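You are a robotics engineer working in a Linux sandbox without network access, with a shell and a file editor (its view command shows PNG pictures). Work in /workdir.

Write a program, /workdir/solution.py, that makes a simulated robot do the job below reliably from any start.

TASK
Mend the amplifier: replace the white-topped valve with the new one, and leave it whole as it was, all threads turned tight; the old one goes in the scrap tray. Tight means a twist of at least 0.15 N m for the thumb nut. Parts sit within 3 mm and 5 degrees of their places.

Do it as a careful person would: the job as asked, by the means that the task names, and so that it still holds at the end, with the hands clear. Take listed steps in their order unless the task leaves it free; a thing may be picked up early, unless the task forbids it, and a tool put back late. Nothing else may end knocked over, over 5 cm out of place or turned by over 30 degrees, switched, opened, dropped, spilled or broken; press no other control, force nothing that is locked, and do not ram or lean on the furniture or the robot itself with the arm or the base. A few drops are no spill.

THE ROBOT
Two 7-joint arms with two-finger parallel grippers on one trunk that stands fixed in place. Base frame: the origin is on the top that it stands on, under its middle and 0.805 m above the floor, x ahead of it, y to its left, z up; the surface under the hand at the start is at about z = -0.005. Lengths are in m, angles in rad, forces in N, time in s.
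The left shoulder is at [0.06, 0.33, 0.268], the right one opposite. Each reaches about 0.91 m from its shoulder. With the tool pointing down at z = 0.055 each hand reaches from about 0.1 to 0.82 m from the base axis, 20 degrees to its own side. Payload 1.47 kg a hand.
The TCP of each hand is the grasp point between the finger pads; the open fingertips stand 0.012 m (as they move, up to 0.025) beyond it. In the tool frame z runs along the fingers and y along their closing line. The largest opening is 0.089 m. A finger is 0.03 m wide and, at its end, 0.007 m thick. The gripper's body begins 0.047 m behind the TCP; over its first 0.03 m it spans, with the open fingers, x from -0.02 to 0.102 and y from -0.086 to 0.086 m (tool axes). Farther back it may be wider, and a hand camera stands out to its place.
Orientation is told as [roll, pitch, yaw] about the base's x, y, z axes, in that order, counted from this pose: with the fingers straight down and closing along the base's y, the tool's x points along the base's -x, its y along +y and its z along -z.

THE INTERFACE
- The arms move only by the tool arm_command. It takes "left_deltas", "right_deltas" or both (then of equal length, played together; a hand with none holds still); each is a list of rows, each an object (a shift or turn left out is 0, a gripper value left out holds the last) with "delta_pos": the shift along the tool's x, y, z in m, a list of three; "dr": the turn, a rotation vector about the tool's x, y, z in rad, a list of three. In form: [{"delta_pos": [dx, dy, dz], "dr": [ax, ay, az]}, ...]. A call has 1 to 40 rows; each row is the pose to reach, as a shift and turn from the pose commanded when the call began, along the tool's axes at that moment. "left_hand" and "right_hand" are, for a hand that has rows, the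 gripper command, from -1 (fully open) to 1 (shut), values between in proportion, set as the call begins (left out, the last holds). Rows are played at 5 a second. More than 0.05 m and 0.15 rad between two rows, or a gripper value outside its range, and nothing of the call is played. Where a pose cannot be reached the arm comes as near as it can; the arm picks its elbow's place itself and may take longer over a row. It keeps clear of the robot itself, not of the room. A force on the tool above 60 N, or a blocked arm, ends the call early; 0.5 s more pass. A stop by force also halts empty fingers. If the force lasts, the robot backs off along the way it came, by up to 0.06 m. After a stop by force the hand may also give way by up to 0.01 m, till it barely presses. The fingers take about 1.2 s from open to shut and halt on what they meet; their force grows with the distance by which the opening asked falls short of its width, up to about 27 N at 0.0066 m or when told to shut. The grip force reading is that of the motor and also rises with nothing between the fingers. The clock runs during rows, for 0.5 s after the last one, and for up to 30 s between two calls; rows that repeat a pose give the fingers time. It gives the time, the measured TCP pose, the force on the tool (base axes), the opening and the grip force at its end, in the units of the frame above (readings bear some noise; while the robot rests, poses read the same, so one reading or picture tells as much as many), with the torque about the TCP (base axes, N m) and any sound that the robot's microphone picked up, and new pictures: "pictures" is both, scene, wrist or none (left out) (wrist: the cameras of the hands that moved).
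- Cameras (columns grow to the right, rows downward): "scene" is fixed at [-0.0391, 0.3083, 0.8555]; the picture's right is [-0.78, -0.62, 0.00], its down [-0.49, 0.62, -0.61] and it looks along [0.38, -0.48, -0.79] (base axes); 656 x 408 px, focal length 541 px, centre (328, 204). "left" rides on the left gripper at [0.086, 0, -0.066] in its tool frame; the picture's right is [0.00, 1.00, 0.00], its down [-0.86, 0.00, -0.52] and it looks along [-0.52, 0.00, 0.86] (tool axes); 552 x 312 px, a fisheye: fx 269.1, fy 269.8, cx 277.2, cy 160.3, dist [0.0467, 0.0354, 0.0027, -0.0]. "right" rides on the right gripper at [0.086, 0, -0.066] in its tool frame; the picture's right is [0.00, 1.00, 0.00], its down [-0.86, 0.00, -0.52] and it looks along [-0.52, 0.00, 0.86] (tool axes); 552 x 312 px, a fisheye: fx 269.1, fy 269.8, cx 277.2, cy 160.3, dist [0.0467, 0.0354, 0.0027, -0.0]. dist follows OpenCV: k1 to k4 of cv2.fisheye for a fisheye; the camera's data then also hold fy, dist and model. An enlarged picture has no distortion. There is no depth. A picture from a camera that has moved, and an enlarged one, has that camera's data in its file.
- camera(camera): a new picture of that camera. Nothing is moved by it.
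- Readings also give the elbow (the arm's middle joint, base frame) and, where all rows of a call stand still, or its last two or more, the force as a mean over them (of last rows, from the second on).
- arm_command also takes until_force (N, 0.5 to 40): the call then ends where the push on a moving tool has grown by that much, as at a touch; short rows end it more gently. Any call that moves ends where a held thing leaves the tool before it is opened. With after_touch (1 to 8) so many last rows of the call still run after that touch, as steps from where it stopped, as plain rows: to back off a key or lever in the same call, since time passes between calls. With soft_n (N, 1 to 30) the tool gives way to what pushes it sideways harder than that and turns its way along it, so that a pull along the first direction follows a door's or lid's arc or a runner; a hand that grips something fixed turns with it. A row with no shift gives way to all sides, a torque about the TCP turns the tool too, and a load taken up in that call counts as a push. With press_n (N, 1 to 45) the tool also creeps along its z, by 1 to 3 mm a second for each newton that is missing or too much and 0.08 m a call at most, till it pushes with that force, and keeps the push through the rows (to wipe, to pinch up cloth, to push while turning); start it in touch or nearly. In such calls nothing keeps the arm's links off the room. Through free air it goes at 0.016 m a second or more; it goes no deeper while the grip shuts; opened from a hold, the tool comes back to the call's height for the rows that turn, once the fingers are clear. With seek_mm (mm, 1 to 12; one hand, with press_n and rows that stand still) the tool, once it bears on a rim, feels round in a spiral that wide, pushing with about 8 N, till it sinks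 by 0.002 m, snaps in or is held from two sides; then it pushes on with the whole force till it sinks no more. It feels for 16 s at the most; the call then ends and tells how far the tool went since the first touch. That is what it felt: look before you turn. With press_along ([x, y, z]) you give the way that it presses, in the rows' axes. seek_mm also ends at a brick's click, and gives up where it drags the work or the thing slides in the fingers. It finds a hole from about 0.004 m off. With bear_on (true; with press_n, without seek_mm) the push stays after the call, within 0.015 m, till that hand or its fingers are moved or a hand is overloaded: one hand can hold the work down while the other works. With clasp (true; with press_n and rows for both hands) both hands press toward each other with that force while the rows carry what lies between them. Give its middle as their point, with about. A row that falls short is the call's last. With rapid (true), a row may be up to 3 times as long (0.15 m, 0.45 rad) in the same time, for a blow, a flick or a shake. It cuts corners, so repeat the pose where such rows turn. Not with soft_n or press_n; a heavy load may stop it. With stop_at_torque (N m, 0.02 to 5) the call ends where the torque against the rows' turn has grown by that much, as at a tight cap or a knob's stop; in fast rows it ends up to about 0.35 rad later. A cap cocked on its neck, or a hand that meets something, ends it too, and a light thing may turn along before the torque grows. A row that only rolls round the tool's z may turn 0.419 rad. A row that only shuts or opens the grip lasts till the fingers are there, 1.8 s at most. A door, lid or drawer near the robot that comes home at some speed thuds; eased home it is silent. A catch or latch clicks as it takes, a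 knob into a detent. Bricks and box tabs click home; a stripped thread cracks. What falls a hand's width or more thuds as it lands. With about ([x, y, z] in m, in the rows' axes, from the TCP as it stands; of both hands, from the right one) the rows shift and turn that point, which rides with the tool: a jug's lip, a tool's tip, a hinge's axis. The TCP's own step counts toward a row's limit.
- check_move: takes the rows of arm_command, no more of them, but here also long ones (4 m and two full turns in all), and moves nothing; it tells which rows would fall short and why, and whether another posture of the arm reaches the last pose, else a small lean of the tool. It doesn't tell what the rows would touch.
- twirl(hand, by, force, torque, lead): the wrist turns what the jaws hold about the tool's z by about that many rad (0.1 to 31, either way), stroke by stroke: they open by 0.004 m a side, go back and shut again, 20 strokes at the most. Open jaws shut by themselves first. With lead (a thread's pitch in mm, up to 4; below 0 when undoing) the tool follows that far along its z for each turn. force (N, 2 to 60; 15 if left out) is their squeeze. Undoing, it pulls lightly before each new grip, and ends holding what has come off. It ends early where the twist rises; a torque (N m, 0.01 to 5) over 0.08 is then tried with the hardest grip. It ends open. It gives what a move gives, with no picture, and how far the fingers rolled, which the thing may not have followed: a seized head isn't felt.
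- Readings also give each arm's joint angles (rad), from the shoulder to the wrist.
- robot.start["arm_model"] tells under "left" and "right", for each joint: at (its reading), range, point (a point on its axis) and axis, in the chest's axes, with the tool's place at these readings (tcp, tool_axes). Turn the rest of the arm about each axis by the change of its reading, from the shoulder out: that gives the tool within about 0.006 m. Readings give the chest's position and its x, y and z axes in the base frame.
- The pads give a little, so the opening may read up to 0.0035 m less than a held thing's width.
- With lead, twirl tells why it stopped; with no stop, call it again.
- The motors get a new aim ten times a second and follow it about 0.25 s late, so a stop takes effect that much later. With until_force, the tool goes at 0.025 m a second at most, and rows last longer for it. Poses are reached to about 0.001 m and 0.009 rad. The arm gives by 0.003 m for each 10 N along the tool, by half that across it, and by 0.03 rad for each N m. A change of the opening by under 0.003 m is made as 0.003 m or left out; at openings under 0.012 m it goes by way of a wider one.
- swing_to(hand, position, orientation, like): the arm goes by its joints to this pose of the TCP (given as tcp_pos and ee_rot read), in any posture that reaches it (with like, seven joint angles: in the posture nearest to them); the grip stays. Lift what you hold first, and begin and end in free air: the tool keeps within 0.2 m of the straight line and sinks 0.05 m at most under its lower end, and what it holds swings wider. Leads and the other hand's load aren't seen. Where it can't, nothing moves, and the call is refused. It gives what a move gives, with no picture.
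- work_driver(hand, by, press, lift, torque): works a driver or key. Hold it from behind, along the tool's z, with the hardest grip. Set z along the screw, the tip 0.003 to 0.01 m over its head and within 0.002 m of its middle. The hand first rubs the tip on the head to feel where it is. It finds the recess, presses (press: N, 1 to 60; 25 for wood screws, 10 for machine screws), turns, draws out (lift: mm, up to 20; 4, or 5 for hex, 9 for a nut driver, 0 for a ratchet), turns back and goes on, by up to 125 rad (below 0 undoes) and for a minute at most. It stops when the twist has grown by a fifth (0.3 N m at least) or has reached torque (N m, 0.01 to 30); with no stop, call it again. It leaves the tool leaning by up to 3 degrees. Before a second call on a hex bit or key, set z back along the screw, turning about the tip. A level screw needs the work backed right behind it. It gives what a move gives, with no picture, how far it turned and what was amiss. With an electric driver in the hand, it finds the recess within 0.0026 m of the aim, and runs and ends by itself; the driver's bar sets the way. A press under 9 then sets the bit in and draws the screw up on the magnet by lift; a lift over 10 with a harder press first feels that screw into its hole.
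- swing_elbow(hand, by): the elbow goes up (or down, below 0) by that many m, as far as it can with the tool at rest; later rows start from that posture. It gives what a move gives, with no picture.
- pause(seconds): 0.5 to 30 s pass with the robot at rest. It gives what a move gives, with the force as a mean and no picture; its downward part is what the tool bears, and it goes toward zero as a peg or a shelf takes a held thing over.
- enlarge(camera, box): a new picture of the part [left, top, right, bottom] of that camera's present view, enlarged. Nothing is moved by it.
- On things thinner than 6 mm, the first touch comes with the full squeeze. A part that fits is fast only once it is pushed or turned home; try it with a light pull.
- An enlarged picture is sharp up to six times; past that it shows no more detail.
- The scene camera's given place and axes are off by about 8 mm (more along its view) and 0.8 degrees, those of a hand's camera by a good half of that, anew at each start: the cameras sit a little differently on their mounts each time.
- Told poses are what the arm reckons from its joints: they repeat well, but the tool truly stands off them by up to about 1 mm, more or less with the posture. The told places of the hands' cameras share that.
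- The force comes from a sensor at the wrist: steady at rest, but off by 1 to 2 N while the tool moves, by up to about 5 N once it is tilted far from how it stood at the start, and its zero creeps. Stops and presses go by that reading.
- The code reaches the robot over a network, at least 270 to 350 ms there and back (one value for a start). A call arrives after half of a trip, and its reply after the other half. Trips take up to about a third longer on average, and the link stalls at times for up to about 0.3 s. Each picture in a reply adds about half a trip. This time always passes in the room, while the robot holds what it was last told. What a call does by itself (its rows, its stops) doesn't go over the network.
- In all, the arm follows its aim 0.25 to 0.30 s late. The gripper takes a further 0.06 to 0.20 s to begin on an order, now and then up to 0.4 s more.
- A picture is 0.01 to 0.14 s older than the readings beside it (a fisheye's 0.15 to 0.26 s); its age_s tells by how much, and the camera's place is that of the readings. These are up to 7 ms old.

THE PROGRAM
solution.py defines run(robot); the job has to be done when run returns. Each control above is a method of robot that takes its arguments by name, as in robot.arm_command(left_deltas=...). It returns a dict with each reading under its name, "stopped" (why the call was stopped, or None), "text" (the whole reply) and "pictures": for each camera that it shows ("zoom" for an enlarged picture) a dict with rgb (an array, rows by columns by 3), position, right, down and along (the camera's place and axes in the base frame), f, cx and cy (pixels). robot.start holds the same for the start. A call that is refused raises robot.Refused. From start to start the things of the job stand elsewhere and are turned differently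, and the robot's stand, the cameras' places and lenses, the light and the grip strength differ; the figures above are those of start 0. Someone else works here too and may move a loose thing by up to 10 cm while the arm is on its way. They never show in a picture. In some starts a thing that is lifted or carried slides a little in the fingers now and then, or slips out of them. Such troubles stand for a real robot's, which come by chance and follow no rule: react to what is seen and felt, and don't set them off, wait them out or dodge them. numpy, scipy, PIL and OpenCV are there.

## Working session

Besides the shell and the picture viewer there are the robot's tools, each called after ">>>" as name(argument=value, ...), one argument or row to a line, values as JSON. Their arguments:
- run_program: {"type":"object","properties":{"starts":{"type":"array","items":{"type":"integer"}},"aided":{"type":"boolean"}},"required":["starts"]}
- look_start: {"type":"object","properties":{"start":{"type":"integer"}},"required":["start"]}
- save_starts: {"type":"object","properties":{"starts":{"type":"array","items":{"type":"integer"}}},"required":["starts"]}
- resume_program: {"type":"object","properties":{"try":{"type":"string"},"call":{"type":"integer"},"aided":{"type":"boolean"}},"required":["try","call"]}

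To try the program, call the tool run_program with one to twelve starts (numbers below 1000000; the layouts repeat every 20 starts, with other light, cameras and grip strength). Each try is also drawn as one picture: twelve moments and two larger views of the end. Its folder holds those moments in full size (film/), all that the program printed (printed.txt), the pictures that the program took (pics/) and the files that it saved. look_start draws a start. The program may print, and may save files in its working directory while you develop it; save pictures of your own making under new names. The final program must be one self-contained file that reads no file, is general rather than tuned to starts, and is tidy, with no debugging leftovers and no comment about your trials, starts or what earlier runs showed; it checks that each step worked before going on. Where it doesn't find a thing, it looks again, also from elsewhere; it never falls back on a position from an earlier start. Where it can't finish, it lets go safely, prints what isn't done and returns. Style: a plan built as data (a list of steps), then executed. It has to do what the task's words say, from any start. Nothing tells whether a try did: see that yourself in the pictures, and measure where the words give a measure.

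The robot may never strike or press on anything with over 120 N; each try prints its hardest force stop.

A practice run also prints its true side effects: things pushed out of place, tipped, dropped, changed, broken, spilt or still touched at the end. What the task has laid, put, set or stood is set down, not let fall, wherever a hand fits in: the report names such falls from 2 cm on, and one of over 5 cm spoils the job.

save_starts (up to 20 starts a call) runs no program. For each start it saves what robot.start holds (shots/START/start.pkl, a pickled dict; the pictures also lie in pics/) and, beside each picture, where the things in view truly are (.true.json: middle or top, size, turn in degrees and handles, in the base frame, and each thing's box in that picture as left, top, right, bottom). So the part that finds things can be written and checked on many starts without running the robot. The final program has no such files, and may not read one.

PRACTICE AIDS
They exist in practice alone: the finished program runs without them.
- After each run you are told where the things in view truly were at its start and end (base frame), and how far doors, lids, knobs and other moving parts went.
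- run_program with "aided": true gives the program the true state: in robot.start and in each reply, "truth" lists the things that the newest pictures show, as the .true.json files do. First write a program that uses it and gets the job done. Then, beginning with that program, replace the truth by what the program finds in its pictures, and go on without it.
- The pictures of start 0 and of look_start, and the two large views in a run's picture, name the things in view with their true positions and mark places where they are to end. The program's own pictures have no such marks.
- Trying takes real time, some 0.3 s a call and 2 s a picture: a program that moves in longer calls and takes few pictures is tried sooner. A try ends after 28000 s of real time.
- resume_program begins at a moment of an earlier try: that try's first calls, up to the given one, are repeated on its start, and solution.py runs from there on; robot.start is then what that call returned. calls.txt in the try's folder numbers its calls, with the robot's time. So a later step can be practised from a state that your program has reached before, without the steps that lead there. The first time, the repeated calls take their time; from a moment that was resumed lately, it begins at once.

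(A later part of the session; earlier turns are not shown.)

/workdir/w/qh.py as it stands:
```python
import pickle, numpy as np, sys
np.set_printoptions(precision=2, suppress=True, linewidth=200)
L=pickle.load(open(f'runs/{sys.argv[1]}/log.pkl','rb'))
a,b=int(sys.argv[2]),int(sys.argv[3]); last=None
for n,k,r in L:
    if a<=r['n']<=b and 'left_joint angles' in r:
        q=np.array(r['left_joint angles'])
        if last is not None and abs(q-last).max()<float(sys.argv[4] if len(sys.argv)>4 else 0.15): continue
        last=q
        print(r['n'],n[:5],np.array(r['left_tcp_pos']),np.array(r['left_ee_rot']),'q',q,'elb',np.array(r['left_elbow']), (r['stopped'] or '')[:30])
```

```bash
cd /workdir && sed -n 1,420p w/p5_job.py
```

```text
# ----------------------------------------------------------------------------------- the job

LOOKOUT = 0.27                              # over the mat, for the TCP while it searches
PEEK = 0.045                                # over a grasp, for the last look
ACROSS = turn(z=QUARTER) @ FLIP             # fingers across a part's length, camera over its hole
PLAY = 0.014                                # how much wider than a part the fingers open
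HOVER = 0.0015                              # of the fingers over what a valve lies on
GRIPPED = 0.48                              # the share of an outline that shows between the fingers
STROKE = 2.25                               # the wrist turns a nut between -STROKE and STROKE
LEAD = PITCH * STROKE / np.pi               # how far a nut goes in one stroke
TIGHT = 0.24                                # N m, with a margin over the 0.15 asked
LEAN = np.radians(62)                       # of the hand that takes a lying valve to plug it in


def valve_grasp(valve, along=0.016, lean=LEAN, side=1):
    """The tool on a valve, leaning to its top; side 1 has the camera towards the pins."""
    rise = FINGERTIP * np.cos(lean) + 0.015 * abs(np.sin(lean)) - VALVE_RADIUS + HOVER
    return valve @ shift(0, along, rise) @ turn(x=-lean) @ turn(z=side * QUARTER) @ FLIP


def top_grasp(part, pose, lean=0.0):
    """The tool on a flat-topped part, leaning about its fingertips."""
    tips = shift(z=part.grip - FINGERTIP + 0.013 * abs(lean))
    return pose @ tips @ turn(x=lean) @ shift(z=FINGERTIP) @ ACROSS


def alike(part, pose):
    """The poses in which a flat-topped part looks the same."""
    count = 20 if part.shape in NUTS else 2
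    return [pose @ turn(z=2 * np.pi * number / count) for number in range(count)]


def grasps(part):
    """The ways to take a thing from where it lies, as (drawback, its pose, the tool's pose)."""
    if part.shape is VALVE:
        return [(0.05 * abs(along) + 0.004 * abs(lean), part.lying, valve_grasp(part.lying, along, lean, side))
                for along in spread(0.03, 0.005) for side in (-1, 1) for lean in spread(0.5, 0.25)]
    alongs = spread(-UPTURNED_NUT.hold, 0.005) if part.shape in NUTS else spread(0.095 * part.rough, 0.008)
    return [(0.03 * (abs(lean) + abs(roll)) + 0.003 * abs(along - part.shape.hold) / part.shape.half[1],
             pose, top_grasp(part, pose @ shift(y=along) @ turn(y=roll), lean))
            for pose in alike(part, part.lying) for along in alongs
            for lean in spread(0.4, 0.2) for roll in spread(0.3 * part.rough, 0.15)]


def spiral(step, rounds):
    """Sideways shifts to try one after another, from the middle outwards."""
    return [shift(), shift()] + [
        shift(ring * step * np.sin(angle), ring * step * np.cos(angle))
        for ring in range(1, rounds + 1) for angle in np.arange(4 * ring) * QUARTER / ring]


def apart(one, other):
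    return norm(origin(one)[:2] - origin(other)[:2])


class Job:
    """What is known of the work, and the steps that it takes."""

    def __init__(self, robot):
        self.arm, self.helper = Arm(robot, 'left'), Arm(robot, 'right')
        self.eye = Eye(robot, self.arm)
        self.parts = list_parts()
        self.amp = shift(0.3, 0, MAT_Z)     # until it has been found
        self.socket_y = None
        self.bar_tint = None                # its hue and purity
        self.bar_hole = None                # whether its upper side shows a hole in the middle
        self.load = None                    # the part that the left hand carries
        self.held = None                    # its pose in the tool's frame
        self.foiled = []                    # tool poses at which the hand has met something

    # ---- getting about

    def free_z(self, *tools):
        """The TCP's height at which fingers and load clear the amplifier in all these attitudes."""
        points = [(0, 0, FINGERTIP), *(apply(self.held, self.load.footprint[:, :3]) if self.load else [])]
        return self.amp[2, 3] + CLEAR - min((points @ tool[2, :3]).min() for tool in tools)

    def unwind(self, limit):
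        """Swings the empty arm back to its plain posture once its links have rolled by that much."""
        if not self.load and abs(self.arm.joints[[2, 4]]).max() > limit:
            home = self.amp @ shift(z=LOOKOUT) @ ACROSS
            self.arm.move(at_height(self.arm.aim, home[2, 3]))
            self.arm.swing(home)

    def travel(self, pose, width=None):
        """Goes to a pose by way of the height at which nothing is in the way."""
        self.unwind(1.5)
        near = apart(pose, self.arm.aim) < 0.01 and pose[2, 3] > self.amp[2, 3] + CLEAR
        self.arm.travel(pose, 0 if near and not self.load else self.free_z(self.arm.aim, pose), width)

    def pass_via(self):
        self.travel(self.amp @ self.load.via @ inv(self.held))

    def overlook(self, spot, aside=shift()):
        """Takes the hand over a spot, as far as it may go, and gives a wide view of that."""
        reach, bearing = self.arm.polar(aside @ spot @ FLIP)[:2]
        over = self.arm.from_polar(np.clip(reach - 0.03, NEAREST, FARTHEST),
                                   bearing + 0.04 / reach, self.amp[2, 3] + LOOKOUT, -0.9)
        self.travel(shift(min(0, MAT_BACK - (inv(self.amp) @ over)[0, 3])) @ over,
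                    None if self.load else WIDEST)
        return self.eye.look(spot, 0.15, 0.15)

    def park_helper(self):
        self.helper.back_off(0.03)
        self.helper.travel(shift(0.25, -0.56, 0.4) @ turn(z=-1.2) @ FLIP, 0.3)

    def withdraw(self):
        """Takes the left hand clear; a load that has found no place is set down where it is."""
        if self.load:
            self.arm.lower(LOOKOUT, 3, step=0.005)
            self.arm.grip(self.load.width + PLAY)
            self.load = None
        self.travel(shift(0.3, 0.25, 0.36) @ ACROSS, WIDEST)

    def places(self, parts):
        """Those parts whose place is known, each with its pose."""
        return [(part, self.amp @ part.seat if part.lying is None else part.lying)
                for part in parts if part.lying is not None or part.seat is not None]

    def obstacles(self, but):
        """All that stands on the mat but one part, as (frame, block) pairs."""
        others = self.places(part for part in self.parts.values() if part is not but)
        return ([(self.amp, block) for block in FIXTURES]
                + [(pose, block) for part, pose in others for block in part.blocks])

    def choose(self, options):
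        """The best of (merit, tool pose, details) options that the arm can come down to."""
        def drawback(option):
            merit, tool = option[:2]
            unlike = [apart(tool, miss) + 0.02 * abs(tool[:3, 0] @ miss[:3, 1]) for miss in self.foiled]
            return 0.02 * np.exp(-np.array(unlike) / 0.01).sum() - merit

        options = sorted((each for each in options if abs(self.arm.polar(each[1])[3]) < 2.4), key=drawback)
        for merit, tool, *details in options[:20] + options[20::len(options) // 60 + 1]:
            if self.arm.can_reach(shift(z=0.2) @ tool, tool):
                note('chose', merit, self.arm.polar(tool))  #D
                return (tool, *details)
        raise Setback('the place is out of reach')

    # ---- the amplifier

    def find_amplifier(self):
        for x, y, yaw in ((0.3, 0.08, 0), (0.26, -0.05, 0), (0.36, 0.2, 0.5), (0.3, 0.15, QUARTER)):
            self.travel(shift(x, y, 0.38) @ turn(z=yaw) @ FLIP, WIDEST)
            under = shift(x, y, self.amp[2, 3] + CAGE_TOP)
            score, top = self.eye.look(under, 0.12, 0.2).match(CLOSED_TOP, under, 0.15, np.pi)
            note('amplifier', score, origin(top), heading(top))  #D
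            if score > CLOSED_TOP.hint:
                self.amp = top @ shift(z=-CAGE_TOP)
                return
        raise Setback('the amplifier is not to be seen')

    def sight_nut(self, guess, reach, depth):
        pose = self.eye.see(NUT, guess, reach, depth=depth)
        require(pose is not None, 'a nut is not on its stud')
        return pose

    def feel_height(self, pose, doubt):
        """Touches a level surface with shut fingers and gives its height."""
        above = pose @ shift(z=FINGERTIP + doubt) @ ACROSS
        self.arm.travel(above, above[2, 3] + 0.02, width=0)
        require(self.arm.lower(2 * doubt, 3), 'nothing was felt where the amplifier was seen')
        self.arm.lift(0.002)
        require(self.arm.lower(0.005, 2, step=0.0005), 'a touch could not be repeated')
        height = self.arm.tool[2, 3] - FINGERTIP
        self.arm.lift(0.04)
        return height

    def calibrate(self):
        """Finds the amplifier, looks at its nuts from all sides and touches it."""
        self.find_amplifier()
        tops = [self.amp @ shift(0, y, NUT_TOP) for y in (STUD_Y, -STUD_Y)]
        sightings = []

        def sight(*nuts):
            for nut in nuts:
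                pose, view = self.sight_nut(tops[nut], 0.025, 0.025), self.eye.view
                sightings.append((nut, view, view.trace(NUT.edges, pose, 3)))
                tops[nut] = tops[nut] @ shift(*view.onto(tops[nut], origin(pose)) / 2)

        self.travel(self.amp @ shift(z=LOOKOUT) @ ACROSS, WIDEST)
        sight(0, 1)
        for wrist in np.linspace(-STROKE, STROKE, 4):
            self.arm.move(self.arm.with_wrist(shift(z=0.05) @ tops[0] @ FLIP, wrist))
            sight(0)
        self.arm.move(self.amp @ shift(z=NUT_TOP + 0.05) @ ACROSS)
        sight(0, 1)
        self.place_amplifier(*self.eye.calibrate(sightings, tops, tops[0][2, 3]), self.amp[2, 3])
        cage_z = self.feel_height(self.amp @ shift(z=CAGE_TOP), 0.02)
        nut_z = self.feel_height(level(self.amp @ shift(y=STUD_Y), cage_z + 0.016), 0.008)
        self.place_amplifier(*self.eye.calibrate(sightings, tops, nut_z), cage_z - CAGE_TOP)

    def place_amplifier(self, left, right, mat_z):
        span = (left - right)[:2]
        note('amp', (left + right) / 2, np.arctan2(-span[0], span[1]), mat_z, 'span', norm(span))  #D
        require(abs(norm(span) - 2 * STUD_Y) < 0.003, 'the studs are seen at the wrong distance')
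        self.amp = shift(*right[:2], mat_z) @ turn(z=np.arctan2(-span[0], span[1])) @ shift(y=STUD_Y)

    def survey(self):
        """Measures the amplifier's place anew from its studs, or from the nuts on them."""
        self.unwind(0.4)
        for height, reach in ((0.055, 0.008), (0.07, 0.03), (0.125, 0.08)):
            self.travel(self.amp @ shift(z=STUD_TOP + height) @ ACROSS, WIDEST)
            tops = [self.sight_stud(self.parts[name], reach) for name in ('left nut', 'right nut')]
            if all(top is not None for top in tops):
                return self.place_amplifier(*map(origin, tops), self.amp[2, 3])
        raise Setback('the studs are not to be seen')

    def sight_stud(self, nut, reach):
        """The top of a nut's stud, or of the nut if that is on it."""
        if nut.lying is None:
            return self.eye.see(NUT, self.amp @ nut.seat, reach, depth=0.006)
        return self.eye.see(STUD, self.amp @ level(nut.seat, STUD_TOP), reach)

    # ---- loose things

    def looks_like(self, part, pose):
        """Whether what has been seen with a part's outline has its colours, too."""
        view = self.eye.view
        if part.shape is VALVE:
            band = view.colour(pose @ shift(0, np.mean(BAND), VALVE_RADIUS), 0.003)
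            dome = view.colour(pose @ shift(0, DOME + 0.007, 0.008), 0.006)
            note('colours', band, dome)  #D
            return is_red(band, 0.65) and (dome.mean() > 0.7 * band[0]) == (part.name == 'old valve')
        return part.shape is not TRAY or is_red(view.colour(pose, 0.04), 0.6)

    def spot_in(self, view, part, spot):
        """The pose of a loose thing that a wide view shows round a spot, or None."""
        shapes = NUTS if part.shape in NUTS else [part.shape]
        others = [other for other in self.parts.values()
                  if other is not part and other.shape in shapes and not other.lost]
        usual = shapes[-1]
        for floor in LEVELS:
            taken = [self.amp @ shift(*STAND)] + [pose for _, pose in self.places(others)]
            for _ in range(2):
                score, guess = view.match(usual, level(spot, self.amp[2, 3] + floor + part.height),
                                          0.15, np.pi, taken=taken)
                note('search', part.name, floor, score, origin(guess))  #D
                if score < usual.hint:
                    break
                closer = self.eye.look(guess, *[max(usual.half) + 0.02] * 2)
                nearly = closer.match(usual, guess, 0.035, np.pi, taken=taken)[1]
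                for shape in shapes:
                    pose = self.eye.see(shape, nearly, 0.008, 0.06, 0.02)
                    if pose is not None and self.looks_like(part, pose):
                        part.shape = shape
                        return pose
                taken.append(guess)
        return None

    def trace_bar(self, view, bar, spot):
        """The pose of the bar that a wide view shows round a spot, however it lies, or None."""
        for guess in view.streaks(level(spot, self.amp[2, 3] + CHASSIS_TOP), self.bar_tint):
            views = [self.overlook(guess, aside) for aside in spiral(0.07, 1)[1:]]
            agreement, pose, bar.breadth = fit_bar(views, self.bar_tint, guess)
            note('trace', agreement, origin(inv(self.amp) @ pose), heading(inv(self.amp) @ pose), pose[2, 1], bar.breadth)  #D
            if agreement > 0.35 and 0.004 < bar.breadth < bar.width + 0.005:
                return pose
        return None

    def search(self, part):
        """Looks for a loose thing from above: round where it last was, then all over the mat."""
        spots = [self.amp @ shift(x, y) for x, y in (
            (-0.04, -0.2), (-0.1, -0.04), (-0.02, -0.34), (0.08, -0.12), (0.02, 0.22), (0.04, 0.42))]
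        if part.lying is not None:
            spots = [offset @ part.lying for offset in spiral(0.08, 1)[1:]] + spots
        for spot in spots:
            view = self.overlook(level(spot, self.amp[2, 3] + part.height))
            pose = (self.trace_bar if part.shape is BAR else self.spot_in)(view, part, spot)
            part.lost = pose is None
            if not part.lost:
                part.lying = pose
                return

    def find(self, part):
        self.search(part)
        require(not part.lost, f'the {part.name} is not to be seen')

    def take_stock(self):
        """Looks where the parts that have been taken off lie by now."""
        for part in self.parts.values():
            if part.seat is not None and part.lying is not None:
                if apart(part.lying, self.arm.aim) > 0.12:
                    self.overlook(part.lying)
                if not self.confirm(part):
                    self.search(part)

    def confirm(self, part):
        """A close look at whether a thing still lies where it was."""
        pose = self.eye.see(part.shape, part.lying, 0.012, 0.15, 0.003)
        part.lost = pose is None
        if not part.lost:
            part.lying = pose
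        return not part.lost

    def holds(self, part):
        return (part.height if part.rough else part.width) - 0.004 < self.arm.width < part.width + 0.002

    def seize(self, part, pose, grasp, opening=None, sink=0.0):
        """Comes down on a part and shuts the fingers. With sink, they feel for what it lies on."""
        self.arm.grip(opening or part.width + PLAY)
        part.lost = True
        require(not self.arm.feel(shift(z=0.004) @ grasp, 5, 0.004), 'the fingers met something')
        if self.arm.feel(shift(z=-sink) @ grasp, 3, 0.001):
            self.arm.lift(HOVER)
        elif not part.rough:
            self.arm.settle(grasp)
        self.arm.grip(0)
        require(self.holds(part), f'the fingers did not get hold of the {part.name}')
        self.held = inv(grasp) @ pose

    def carry(self, part):
        """Notes that a part has come free and is in the hand."""
        require(self.holds(part), f'the fingers slipped off the {part.name}')
        self.load, part.lying, part.lost = part, self.arm.tool @ self.held, False

    def take(self, part, grasp, opening):
        """Picks a thing up from where it lies, after a last look from close by."""
        hold = inv(part.lying) @ grasp
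        self.travel(shift(z=PEEK) @ grasp, opening + (0 if part.rough else 0.02))
        require(part.rough or self.confirm(part), f'the {part.name} is not where it was')
        grasp = part.lying @ hold
        self.arm.move(shift(z=0.035) @ grasp)
        self.seize(part, part.lying, grasp, opening, 0.008 if part.rough or part.shape is VALVE else 0)
        self.carry(part)
        if part.rough:
            low, high = sorted((part.lying @ shift(y=y) for y in (-STUD_Y, STUD_Y)), key=lambda end: end[2, 3])
            self.arm.feel(level(low, high[2, 3]) @ inv(low) @ self.arm.aim, 12)
        require(not self.arm.lower(-0.025, 12, step=0.005), f'the {part.name} is caught')

    def pick_up(self, part):
        """Picks a thing up the way that leaves the hand most room and the camera a free view."""
        if part.lost or part.lying is None:
            self.find(part)
        part.lost = True
        options, blocks = [], self.obstacles(part)
        width = part.breadth + 0.002 if part.rough else part.width
        hands = {opening: hand_balls(opening) for opening in (width + PLAY, width + PLAY / 2)}
        for cost, pose, grasp in grasps(part):
            lens = origin(shift(z=PEEK) @ grasp @ Eye.MOUNT)
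            sight = np.linspace([*origin(pose), 0.008], [*lens, 0], 12)[1:]
            cost += 0.0002 * abs(self.arm.polar(grasp)[3])
            cost -= 0 if part.rough else 0.3 * min(clearance(shift(), sight, blocks), 0)
            options += [(min(clearance(grasp, hand, blocks), 0.005) + 0.2 * opening - cost, grasp, pose, opening)
                        for opening, hand in hands.items()]
        grasp, part.lying, opening = self.choose(options)
        self.take(part, grasp, opening)

    def pick_up_straight(self, part):
        """Picks a thing up as it is best held, by way of its waiting place if need be."""
        self.pick_up(part)
        for _ in range(3):
            if not part.rough and self.held[2, 2] < -0.99 and abs(self.held[0, 3] - part.shape.hold) < 0.003:
                return
            self.park()
            self.pick_up(part)
        raise Setback(f'the {part.name} cannot be held straight')

    def set_down(self, pose, doubt=0.008):
        """Lowers the load from just over a pose until it bears, and lets go."""
        part, arm = self.load, self.arm
        goal_z = (pose @ inv(self.held))[2, 3]
        require(arm.lower(arm.aim[2, 3] - goal_z + 0.015, 3), f'the {part.name} met nothing to lie on')
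        require(self.holds(part), f'the {part.name} slipped out')
        require(arm.tool[2, 3] < goal_z + doubt, f'something is in the way of the {part.name}')
        arm.grip(part.width + PLAY)
        self.load, part.lying, part.breadth = None, pose, None
        arm.lift(0.04)

    def free_places(self, part):
        """Where the load could wait, each place with its merit."""
        blocks, hand = self.obstacles(part), hand_balls(part.width + PLAY)
        for x, y in product(spread(0.1, 0.01), spread(0.09, 0.015)):
            spot = shift(x, y) @ part.parking
            on_mat = min(MAT_BACK - spot[0, 3] - part.shape.half[1] / 3, MAT_LEFT - spot[1, 3]) > 0.014
            on_bench = spot[1, 3] > MAT_LEFT + 0.035 and part.shape in (CAGE, BAR)
            pose = self.amp @ level(spot, part.height + BENCH * on_bench)
            if (on_mat or on_bench) and self.arm.polar(pose @ FLIP)[0] > NEAREST:
                bodies = [(pose, part.footprint), (pose @ inv(self.held), hand),
                          (valve_grasp(pose) if part.shape is VALVE else top_grasp(part, pose), hand)]
                room = min(0.006, *(clearance(*body, blocks) for body in bodies))
                yield room - 0.05 * np.hypot(x, y), pose

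    def park(self):
        """Lays the load down to wait."""
        part, arm = self.load, self.arm
        tool, pose = self.choose((merit, pose @ inv(self.held), pose)
                                 for merit, pose in self.free_places(part))
        self.travel(shift(z=0.03) @ tool)
        doubt = 0.03 if part.rough or not self.see_held() else 0.008
        arm.move(shift(z=0.025) @ pose @ inv(self.held), step=0.005)
        on_edge = arm.width < 0.7 * part.width
        self.set_down(pose, doubt)
        if on_edge:
            self.tip_over(part)

    def tip_over(self, bar):
        """Pushes the bar from its edge onto its face."""
        astride = shift(z=0.012) @ top_grasp(bar, bar.lying)
        self.arm.move(shift(z=0.025) @ astride, astride, astride @ shift(y=0.026), step=0.004)
        self.arm.lift(0.03)
        bar.lying = bar.lying @ shift(-(bar.width + bar.height) / 2)

    def see_held(self):
        """Measures how the load sits in the fingers; tells whether it could be made out."""
        part = self.load
        pose = self.eye.see(part.shape, self.arm.tool @ self.held, 0.012, 0.005, 0.008, 0.15, GRIPPED)
        if pose is None:
            return False
        if part.shape in (CAGE, BAR):
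            views = [self.eye.view] + [self.eye.look(pose @ shift(y=y), 0.012, 0.012)
                                       for y in (-STUD_Y, STUD_Y)]
            pose = fit([(view, part.shape.edges) for view in views], pose,
                       [0.005, 0.005, 0.003, 0.05, 0.005, 0.02])
        note('held', part.name, (origin(inv(self.eye.view.tool @ self.held) @ pose) * 1000).round(2), (rotvec(inv(self.eye.view.tool @ self.held) @ pose) * 1000).round())  #D
        self.held = inv(self.eye.view.tool) @ pose
        return True

    def check_hold(self):
        require(self.see_held(), f'the {self.load.name} has moved in the fingers')
```

```bash
cd /workdir && sed -n 420,900p w/p5_job.py
```

```text
        require(self.see_held(), f'the {self.load.name} has moved in the fingers')

    def offer(self, entry, holes, depth):
        """Lowers the load's holes onto their studs from its entry pose, feeling round if it catches."""
        for number, offset in enumerate(spiral(0.001, 2)):
            if number % 5 == 1:
                self.check_hold()
            goal = offset @ entry @ inv(self.held)
            self.arm.settle(shift(z=0.003) @ goal, apply(self.held, holes))
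            self.arm.lower(0.004 + depth, 3, step=0.001)
            note('offer', origin(offset) * 1000, 'sunk', (goal[2, 3] - self.arm.tool[2, 3]) * 1000)  #D
            if goal[2, 3] - self.arm.tool[2, 3] > 0.6 * depth:
                return
            self.arm.move(shift(z=0.003) @ goal)
        raise Setback(f'the {self.load.name} does not go on')

    def turn_over(self, end, bite):
        """The right hand takes the load by an end and turns it between the left hand's open fingers.

        The end is a pose in the load's frame, with y pointing inwards.
        """
        part, arm, helper = self.load, self.arm, self.helper
        self.check_hold()
        self.travel(self.amp @ shift(0.03, 0.2, 0.25) @ turn(x=-1.0) @ turn(z=heading(end)) @ inv(self.held))
        grasp = arm.tool @ self.held @ end @ shift(y=bite - FINGERTIP) @ turn(x=QUARTER) @ FLIP
        helper.travel(grasp @ shift(z=-0.05), self.amp[2, 3] + 0.35, part.height + 0.02)
        helper.aim = helper.tool
        try:
            if helper.feel(grasp, 3, 0.003):
                helper.move(helper.aim @ shift(z=-HOVER))
            helper.grip(0)
            self.eye.look(arm.tool @ self.held, 0.03, 0.03)  #D
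            require(helper.width > part.height / 2, f'the right hand did not get hold of the {part.name}')
            arm.grip(part.width + 0.02)
            helper.move(grasp @ turn(z=QUARTER), grasp @ turn(z=np.pi))
            self.eye.look(arm.tool @ self.held, 0.03, 0.03)  #D
        finally:
            arm.grip(0)
            helper.grip(part.height + 0.02)
            helper.move(helper.aim @ shift(z=-0.06))
        self.park_helper()

    def recover(self):
        """Frees the hands after a setback: a load is put down, or noted as lost."""
        arm = self.arm
        if arm.stopped:
            self.foiled.append(arm.tool)
        arm.rest()
        free_z = self.free_z(arm.tool)
        if not (self.load and self.holds(self.load) and arm.back_off(free_z - arm.tool[2, 3])):
            if self.load:
                self.load.lying, self.load.lost, self.load = arm.tool @ self.held, True, None
            arm.grip(min(arm.width + 0.01, WIDEST))
            require(arm.back_off(free_z - arm.tool[2, 3]), 'the hand is caught')
        if self.helper.tool[2, 3] < 0.35:
            self.park_helper()
        if self.load:
            self.park()

    # ---- cage and bar

    def take_off(self, name):
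        part = self.parts[name]
        if part.lying is None or part.lost and self.is_home(part):
            self.take_stock()
            self.survey()
            pose = self.eye.see(part.shape, self.amp @ part.seat, 0.006, 0.03, 0.002)
            require(pose is not None, f'the {name} is not on its studs')
            if part.shape is BAR:
                self.bar_tint = hue_and_purity(self.eye.view.colour(pose @ shift(y=0.02), 0.008))
                self.bar_hole = self.eye.view.shows_hole(pose)
            self.seize(part, pose, top_grasp(part, pose))
            self.carry(part)
            rise = STUD_TOP - part.seat[2, 3] + part.height + 0.01
            require(not self.arm.lower(-rise, 12, step=0.005), f'the {name} is stuck')
            self.pass_via()
        elif part.lost:
            self.pick_up(part)
        if self.load:
            self.park()

    def put_on(self, name):
        part, arm = self.parts[name], self.arm
        if not part.lost:
            self.survey()
        elif self.is_home(part):
            return
        self.pick_up_straight(part)
        if part.shape is BAR and self.eye.view.shows_hole(part.lying) != self.bar_hole:
            self.turn_over(shift(0, -BAR.half[1], -0.003), 0.027)
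        self.pass_via()
        clear = self.amp @ shift(z=CLEAR + part.height)
        self.travel(clear @ inv(self.held))
        self.check_hold()
        arm.move(clear @ inv(self.held))
        entry = self.amp @ shift(z=STUD_TOP + (part.height if part.shape is BAR else 0.002))
        require(not arm.feel(shift(z=0.004) @ entry @ inv(self.held), 4, 0.005), f'the {name} caught')
        self.offer(entry, [(0, y, 0) for y in (-STUD_Y, STUD_Y)], 0.006)
        self.set_down(self.amp @ part.seat)
        self.survey()
        require(self.is_home(part), f'the {name} is not home')

    def is_home(self, part):
        seat = self.amp @ part.seat
        self.travel(self.amp @ shift(z=STUD_TOP + 0.055) @ ACROSS, WIDEST)
        pose = self.eye.see(part.shape, seat, 0.006, 0.03, 0.003)
        part.lost = pose is None or norm(origin(pose) - origin(seat)) > 0.002
        if not part.lost:
            part.lying = part.breadth = None
        return not part.lost

    # ---- thumb nuts

    def sight_nut_on_stud(self, nut, wrist):
        seat = self.amp @ nut.seat
        self.travel(self.arm.with_wrist(shift(z=0.053) @ seat @ FLIP, wrist), 0.05)
        return self.sight_nut(shift(z=0.004) @ seat, 0.006, 0.006)

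    def grip_nut(self, nut, wrist):
        """Takes hold of a nut that is on its stud; tells how high it stands over its seat."""
        self.survey()
        top = self.sight_nut_on_stud(nut, wrist)
        top = self.arm.with_wrist(top @ FLIP, wrist) @ inv(ACROSS)
        self.seize(nut, top, top_grasp(nut, top))
        nut.lost = False
        return top[2, 3] - self.amp[2, 3] - NUT_TOP

    def nut_is_free(self):
        """Pulls lightly at the nut in the fingers."""
        arm, home = self.arm, self.arm.aim
        height = arm.tool[2, 3]
        arm.play([shift(z=0.0025) @ home] * 2)
        note('pull', (arm.tool[2, 3] - height) * 1000, arm.force)  #D
        if arm.tool[2, 3] - height > 0.0015 and not arm.lower(-0.018, 5, step=0.003):
            return True
        arm.move(home)
        return False

    def undo_nut(self, name):
        nut, arm = self.parts[name], self.arm
        if nut.lying is None:
            self.grip_nut(nut, -STROKE)
            for _ in range(12):
                arm.roll(2 * STROKE, LEAD, 0)
                if self.nut_is_free():
                    self.carry(nut)
                    self.pass_via()
                    break
                arm.roll(-2 * STROKE, 0, nut.width + 0.01)
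            require(self.load, f'the {name} does not come off')
        elif nut.lost:
            self.pick_up(nut)
        if self.load:
            self.park()

    def start_nut(self, name):
        """Sets a nut on the tip of its stud."""
        nut = self.parts[name]
        if not nut.lost:
            self.survey()
        self.pick_up_straight(nut)
        if nut.shape is UPTURNED_NUT:
            self.turn_over(turn(z=np.pi) @ shift(0, -NUT.half[1], -0.0085), 0.0045)
            nut.shape, self.held = NUT, self.held @ shift(z=-0.004)
        self.pass_via()
        entry = self.amp @ level(nut.seat, STUD_TOP + nut.height)
        self.travel(shift(z=0.03) @ entry @ inv(self.held))
        stud = self.sight_stud(nut, 0.008)
        require(stud is not None, 'a stud is not to be seen')
        self.check_hold()
        self.offer(stud @ shift(z=nut.height), [(0, 0, -nut.height)], 0.005)
        self.set_down(shift(z=-0.005) @ entry)
        nut.lost = self.eye.see(NUT, nut.lying, 0.004, depth=0.003) is None
        require(not nut.lost, f'the {name} did not stay on its stud')
        nut.lying = None

    def tighten_nut(self, name):
        nut, arm = self.parts[name], self.arm
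        left = self.grip_nut(nut, STROKE)
        while True:
            arm.play([arm.aim] * 4 + [shift(z=-0.001) @ arm.aim], 0)
            if arm.roll(-2 * STROKE, -LEAD, step=0.41 if left > 0.002 else 0.15, stop_at_torque=0.1):
                break
            left -= LEAD
            require(left > -0.002, f'the {name} does not take the thread')
            arm.roll(2 * STROKE, 0.001, nut.width + 0.01)
        if arm.polar(arm.aim)[3] < -0.9:
            arm.roll(np.pi, 0, nut.width + 0.01)
            arm.grip(0)
        twists = [0, 0]
        while min(twists[-2:]) < TIGHT and len(twists) < 28:
            arm.roll(-0.06, 0)
            twists.append(arm.torque[2])
        note('twists', np.array(twists))  #D
        require(sorted(twists)[-2] >= 0.8 * TIGHT, f'the {name} does not come tight')
        arm.grip(nut.width + PLAY)
        top = self.sight_nut_on_stud(nut, arm.polar(arm.aim)[3])
        require(top[2, 3] - self.amp[2, 3] < NUT_TOP + 0.002, f'the {name} is tight short of its seat')

    # ---- valves

    def socket(self):
        """The frame of a valve that is home in the socket, its z towards the front."""
        place = self.amp @ shift(0, self.socket_y, SOCKET_TOP - FOOT)
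        return place @ turn(z=0.25 - QUARTER) @ turn(x=QUARTER)

    def find_old_valve(self):
        self.survey()
        view = self.eye.look(self.amp @ shift(z=0.1), 0.02, 0.06)
        whiteness = [view.colour(self.amp @ shift(0, y, 0.1), 0.006).min() for y in SOCKETS_Y]
        note('white', np.array(whiteness))  #D
        require(max(whiteness) > 1.5 * np.median(whiteness), 'no valve has a white top')
        self.socket_y = SOCKETS_Y[int(np.argmax(whiteness))]

    def hold_amplifier(self):
        """Presses on the chassis in front of the right stud, the right hand leaning out of the way."""
        tip = self.amp @ shift(-0.026, -0.108, CHASSIS_TOP)
        touch = tip @ turn(x=0.35) @ turn(z=QUARTER) @ FLIP @ shift(-0.013, 0, -FINGERTIP)
        near = touch @ shift(z=-0.12)
        self.helper.travel(shift(z=0.12) @ near, 0, width=0)
        self.helper.swing(self.helper.aim, flare=1.5)
        self.helper.travel(near, self.amp[2, 3] + LOOKOUT)
        self.helper.aim = self.helper.tool
        require(not self.helper.feel(shift(z=0.006) @ touch, 6, 0.005), 'the right hand met something')
        require(self.helper.lower(0.012, 3, step=0.0005), 'the chassis was not felt')
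        require(not all(self.helper.press(force, bear_on=True) for force in (18, 14, 10)),
                'the right hand does not bear on the chassis')

    def pull(self, valve):
        self.survey()
        grasp = valve_grasp(self.socket())
        self.travel(shift(z=0.055) @ grasp, valve.width + 0.01)
        self.hold_amplifier()
        self.seize(valve, self.socket(), grasp, valve.width + 0.01)
        require(not self.arm.lower(-0.025, 40, step=0.0015), 'the old valve is stuck')
        self.carry(valve)
        self.arm.lift(0.11)
        self.park_helper()

    def lay_in_tray(self, tray):
        """Lays the valve that is held in the tray, pins first, with the hand towards the robot."""
        posts = [(shift(), (-0.03, 0, 0, 0, 1, 0.07)),
                 (shift(*self.helper.shoulder[:2]), (0, 0, 0, 0, 1, 0.11))]
        hand = hand_balls(self.load.width + PLAY)
        for _ in range(3):
            if tray.lost:
                self.find(tray)
            options, blocks = [], self.obstacles(self.load) + posts
            for droop in np.radians([2, 12, 22, 32, 42]):
                for bearing in np.radians(np.arange(120, 281, 10)):
                    rise = TRAY_FLOOR - TRAY_RIM + VALVE_RADIUS + 0.036 * np.sin(droop)
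                    valve = (shift(*origin(tray.lying)) @ turn(z=bearing - QUARTER) @ shift(z=rise)
                             @ turn(x=droop))
                    tool = valve @ inv(self.held)
                    strain = max(0, np.arccos(-tool[2, 2]) - 0.9)
                    if clearance(tool, hand, blocks) > 0.002:
                        options.append((-droop - 2 * strain - 0.1 * abs(bearing - 3.4), tool, valve))
            tool, valve = self.choose(options)
            self.travel(shift(z=0.06) @ tool)
            if self.confirm(tray):
                return self.set_down(valve, 0.025)
        raise Setback('the scrap tray does not stay where it is seen')

    def is_scrapped(self, valve, tray):
        self.find(valve)
        return apart(valve.lying, tray.lying) < 0.045

    def scrap_old_valve(self):
        valve, tray = self.parts['old valve'], self.parts['scrap tray']
        self.find(tray)
        if valve.lying is None:
            self.pull(valve)
        elif self.is_scrapped(valve, tray):
            return
        else:
            self.pick_up(valve)
        self.lay_in_tray(tray)
        require(self.is_scrapped(valve, tray), 'the old valve is not in the tray')

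    def lay_new_valve_ready(self):
        """Moves the new valve to the free end of the mat, where the hand has room to lean."""
        self.take_stock()
        self.pick_up(self.parts['new valve'])
        self.park()

    def plug_new_valve(self):
        valve, arm = self.parts['new valve'], self.arm
        if valve.lost:
            self.lay_new_valve_ready()
        self.survey()
        socket = self.socket()
        over = shift(z=PIN_LENGTH + 0.004) @ socket
        self.take(valve, valve_grasp(valve.lying), valve.width + PLAY)
        self.travel(shift(z=0.012) @ over @ inv(self.held))
        self.check_hold()
        arm.settle(over @ inv(self.held), apply(self.held, [(0, FOOT - PIN_LENGTH, 0)]))
        require(arm.lower(0.008, 3, step=0.0005), 'the socket was not felt')
        upright = arm.tool
        arm.press(12, seek_mm=4)
        note('seek', (upright[2, 3] - arm.tool[2, 3]) * 1000)  #D
        require(upright[2, 3] - arm.tool[2, 3] > 0.001, 'the pins do not find the socket')
        for force in (22, 32, 44):
            arm.move(at_height(upright, arm.aim[2, 3]))
            arm.press(force)
            pose = self.eye.see(VALVE, socket, 0.009, 0.03, proof=GRIPPED)
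            if pose is not None and pose[2, 3] < socket[2, 3] + 0.0015:
                arm.settle(at_height(upright, arm.aim[2, 3] + force * GIVE))
                arm.grip(valve.width + 0.01)
                self.load = valve.lying = None
                return arm.back_off(0.06)
        raise Setback('the new valve does not go home')


PLAN = [
    ('move the right hand aside', Job.park_helper),
    ('find the amplifier and calibrate the camera', Job.calibrate),
    ('undo the left nut', Job.undo_nut, 'left nut'),
    ('undo the right nut', Job.undo_nut, 'right nut'),
    ('take the cage off', Job.take_off, 'cage'),
    ('take the bar off', Job.take_off, 'bar'),
    ('find the white-topped valve', Job.find_old_valve),
    ('put the old valve in the scrap tray', Job.scrap_old_valve),
    ('lay the new valve ready', Job.lay_new_valve_ready),
    ('plug the new valve in', Job.plug_new_valve),
    ('put the bar on', Job.put_on, 'bar'),
    ('put the cage on', Job.put_on, 'cage'),
    ('set the right nut on', Job.start_nut, 'right nut'),
    ('tighten the right nut', Job.tighten_nut, 'right nut'),
    ('set the left nut on', Job.start_nut, 'left nut'),
    ('tighten the left nut', Job.tighten_nut, 'left nut'),
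    ('see that the old valve is still in the tray', Job.scrap_old_valve),
    ('take the hands clear', Job.withdraw),
]
ATTEMPTS = 5


def attempt(robot, aim, *actions):
    """Runs actions in turn; tells whether all of them went as meant."""
    try:
        for action in actions:
            action()
    except (Setback, robot.Refused) as trouble:
        print(f'Setback while trying to {aim}: {trouble}')
        note('SETBACK', aim, trouble)  #D
        return False
    return True


def run(robot):
    job = Job(robot)
    for number, (aim, step, *things) in enumerate(PLAN):
        if not checkpoint(job, number, aim): continue  #D
        action = partial(step, job, *things)
        tries = [[action]] + [[job.recover, action]] * (ATTEMPTS - 1)
        if not any(attempt(robot, aim, *actions) for actions in tries):
            attempt(robot, 'free the hands', job.recover)
            attempt(robot, 'take the hands clear', job.withdraw)
            print('Not done:', '; '.join(entry[0] for entry in PLAN[number:]))
            return
    print('The amplifier is mended and the old valve is in the scrap tray.')
```

```bash
cd /workdir && cat w/nt.sh; bash w/nt.sh 032_start204 236 264 230 | head -60; python3 w/qh.py 032_start204 236 262 | head -30
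```

```text
#!/bin/bash
# nt.sh run from to [width]
awk -F'[][ ]' -v a=$2 -v b=$3 '$2>=a && $2<=b' /workdir/runs/$1/notes.txt | sed -e 's/ T \[[^]]*\]//' -e 's/  */ /g' -e "s/{'until_force': \([0-9.]*\)}/u\1/" -e 's/stopped in row \([0-9]*\) (\w* hand): the force on the tool changed[^"]*/STOP \1/' | cut -c1-${4:-170}
[236 530.1] . l [ 0.2992 -0.1547 0.0956] e [-0.6 -0.5 0.8] [-2. -1. -5.] w 0.0204 F [-0.7 -0.1 0.1] q [-0.7 -0.8 1.9 2.4 -0.5 0. 1.7] u6 
[238 531.5] see (0.055, 0.05) 0.8173 [-1.39 0.35 2.57] [ 0. 0. -1.] [ 0.3119 -0.1571 0.0217]
[239 539.2] . l [ 0.2996 -0.1544 0.0408] e [-0.2 -0.2 21. ] [-3. -0. -6.] w 0.0204 F [-0.4 -0.2 1. ] q [-0.9 -0.9 2. 2.2 -1.2 0. 2.4] u3 ['stopped in row 30 (left hand): the arm was blocked; the commanded pose is now the measured 
[240 540.6] . l [ 0.2996 -0.1544 0.0408] e [0. 0. 0.] [-0. -0. -1.] w 0.0351 F [-0.5 0. 0.2] q [-0.9 -0.9 2. 2.2 -1.2 0. 2.4] 
[241 542.1] . l [ 0.2995 -0.1545 0.0803] e [-0.1 -0.1 -0.5] [ 0. 0. -1.] w 0.0351 F [-0.6 -0.1 0.2] q [-0.8 -0.7 2. 2.3 -1.2 0.1 2.2] 
[242 544.0] . l [ 0.2988 -0.154 0.2467] e [ -0.8 0.4 -25.1] [ 1. 1. -2.] w 0.0351 F [-0.4 0. 0.1] q [-0.5 0.1 1.8 2.2 -1.3 0.8 1.8] ['left hand out of reach, approached as far as the arm can: row 5 (row 5: the arm would meet the o
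[242 544.0] SETBACK put the old valve in the scrap tray the left arm could not reach
[244 546.8] . l [ 0.2987 -0.1542 0.247 ] e [-0.1 -0.2 0.3] [-0. -2. 3.] w 0.0453 F [-0.6 0.1 0. ] q [-0.5 0.1 1.8 2.2 -1.3 0.8 1.8] 
[246 549.2] . l [ 0.2988 -0.1542 0.247 ] e [ 0. 0. -24.8] [-0. 0. 0.] w 0.0453 F [-0.6 0. 0. ] q [-0.5 0.1 1.8 2.2 -1.3 0.8 1.8] ['left hand out of reach, approached as far as the arm can: row 1 (row 1: the arm would meet the othe
[246 549.2] SETBACK put the old valve in the scrap tray the left arm could not reach
[248 551.9] . l [ 0.2988 -0.1542 0.247 ] e [0. 0. 0.] [-0. -0. 0.] w 0.0552 F [-0.6 0. 0. ] q [-0.5 0.1 1.8 2.2 -1.3 0.8 1.8] 
[250 554.3] . l [ 0.2988 -0.1542 0.247 ] e [ 0. 0. -24.8] [-0. 0. 0.] w 0.0552 F [-0.6 0. -0.1] q [-0.5 0.1 1.8 2.2 -1.3 0.8 1.8] ['left hand out of reach, approached as far as the arm can: row 1 (row 1: the arm would meet the oth
[250 554.3] SETBACK put the old valve in the scrap tray the left arm could not reach
[252 557.1] . l [ 0.2987 -0.1542 0.2469] e [-0.1 0. -0.1] [-0. -0. 0.] w 0.0651 F [-0.5 0. 0. ] q [-0.5 0.1 1.8 2.2 -1.3 0.8 1.8] 
[254 559.5] . l [ 0.2988 -0.1542 0.2469] e [ 0.1 0. -24.9] [-0. 0. 0.] w 0.0651 F [-0.5 0.1 0.1] q [-0.5 0.1 1.8 2.2 -1.3 0.8 1.8] ['left hand out of reach, approached as far as the arm can: row 1 (row 1: the arm would meet the ot
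[254 559.5] SETBACK put the old valve in the scrap tray the left arm could not reach
[256 562.3] . l [ 0.2987 -0.1542 0.2469] e [-0.1 0. 0. ] [-0. -0. 0.] w 0.0753 F [-0.5 0. 0.1] q [-0.5 0.1 1.8 2.2 -1.3 0.8 1.8] 
[258 564.7] . l [ 0.2987 -0.1542 0.2469] e [ -0.1 0. -24.9] [-0. 0. 0.] w 0.0753 F [-0.5 0. -0.1] q [-0.5 0.1 1.8 2.2 -1.3 0.8 1.8] ['left hand out of reach, approached as far as the arm can: row 1 (row 1: the arm would meet the o
[258 564.7] SETBACK put the old valve in the scrap tray the left arm could not reach
[260 567.5] . l [ 0.2988 -0.1542 0.2468] e [ 0.1 0. -0.1] [-0. -0. 0.] w 0.0852 F [-0.6 0. 0. ] q [-0.5 0.1 1.8 2.2 -1.3 0.8 1.8] 
[262 569.9] . l [ 0.2988 -0.1542 0.2468] e [ 0. 0. -25.] [-0. 0. 0.] w 0.0852 F [-0.5 0. 0. ] q [-0.5 0.1 1.8 2.2 -1.3 0.8 1.8] ['left hand out of reach, approached as far as the arm can: row 1 (row 1: the arm would meet the other
[262 569.9] SETBACK take the hands clear the left arm could not reach
236 arm_c [ 0.3  -0.15  0.1 ] [0.   0.87 2.79] q [-0.68 -0.82  1.88  2.37 -0.53  0.02  1.69] elb [-0.08  0.15  0.46] 
239 arm_c [ 0.3  -0.15  0.04] [0.   0.87 2.79] q [-0.85 -0.87  2.01  2.23 -1.19  0.03  2.36] elb [-0.06  0.12  0.44] stopped in row 30 (left hand):
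241 arm_c [ 0.3  -0.15  0.08] [0.   0.87 2.79] q [-0.83 -0.7   1.99  2.27 -1.16  0.13  2.21] elb [-0.04  0.15  0.48] 
242 arm_c [ 0.3  -0.15  0.25] [0.   0.87 2.79] q [-0.47  0.1   1.81  2.23 -1.28  0.82  1.84] elb [0.1  0.29 0.56] 
```

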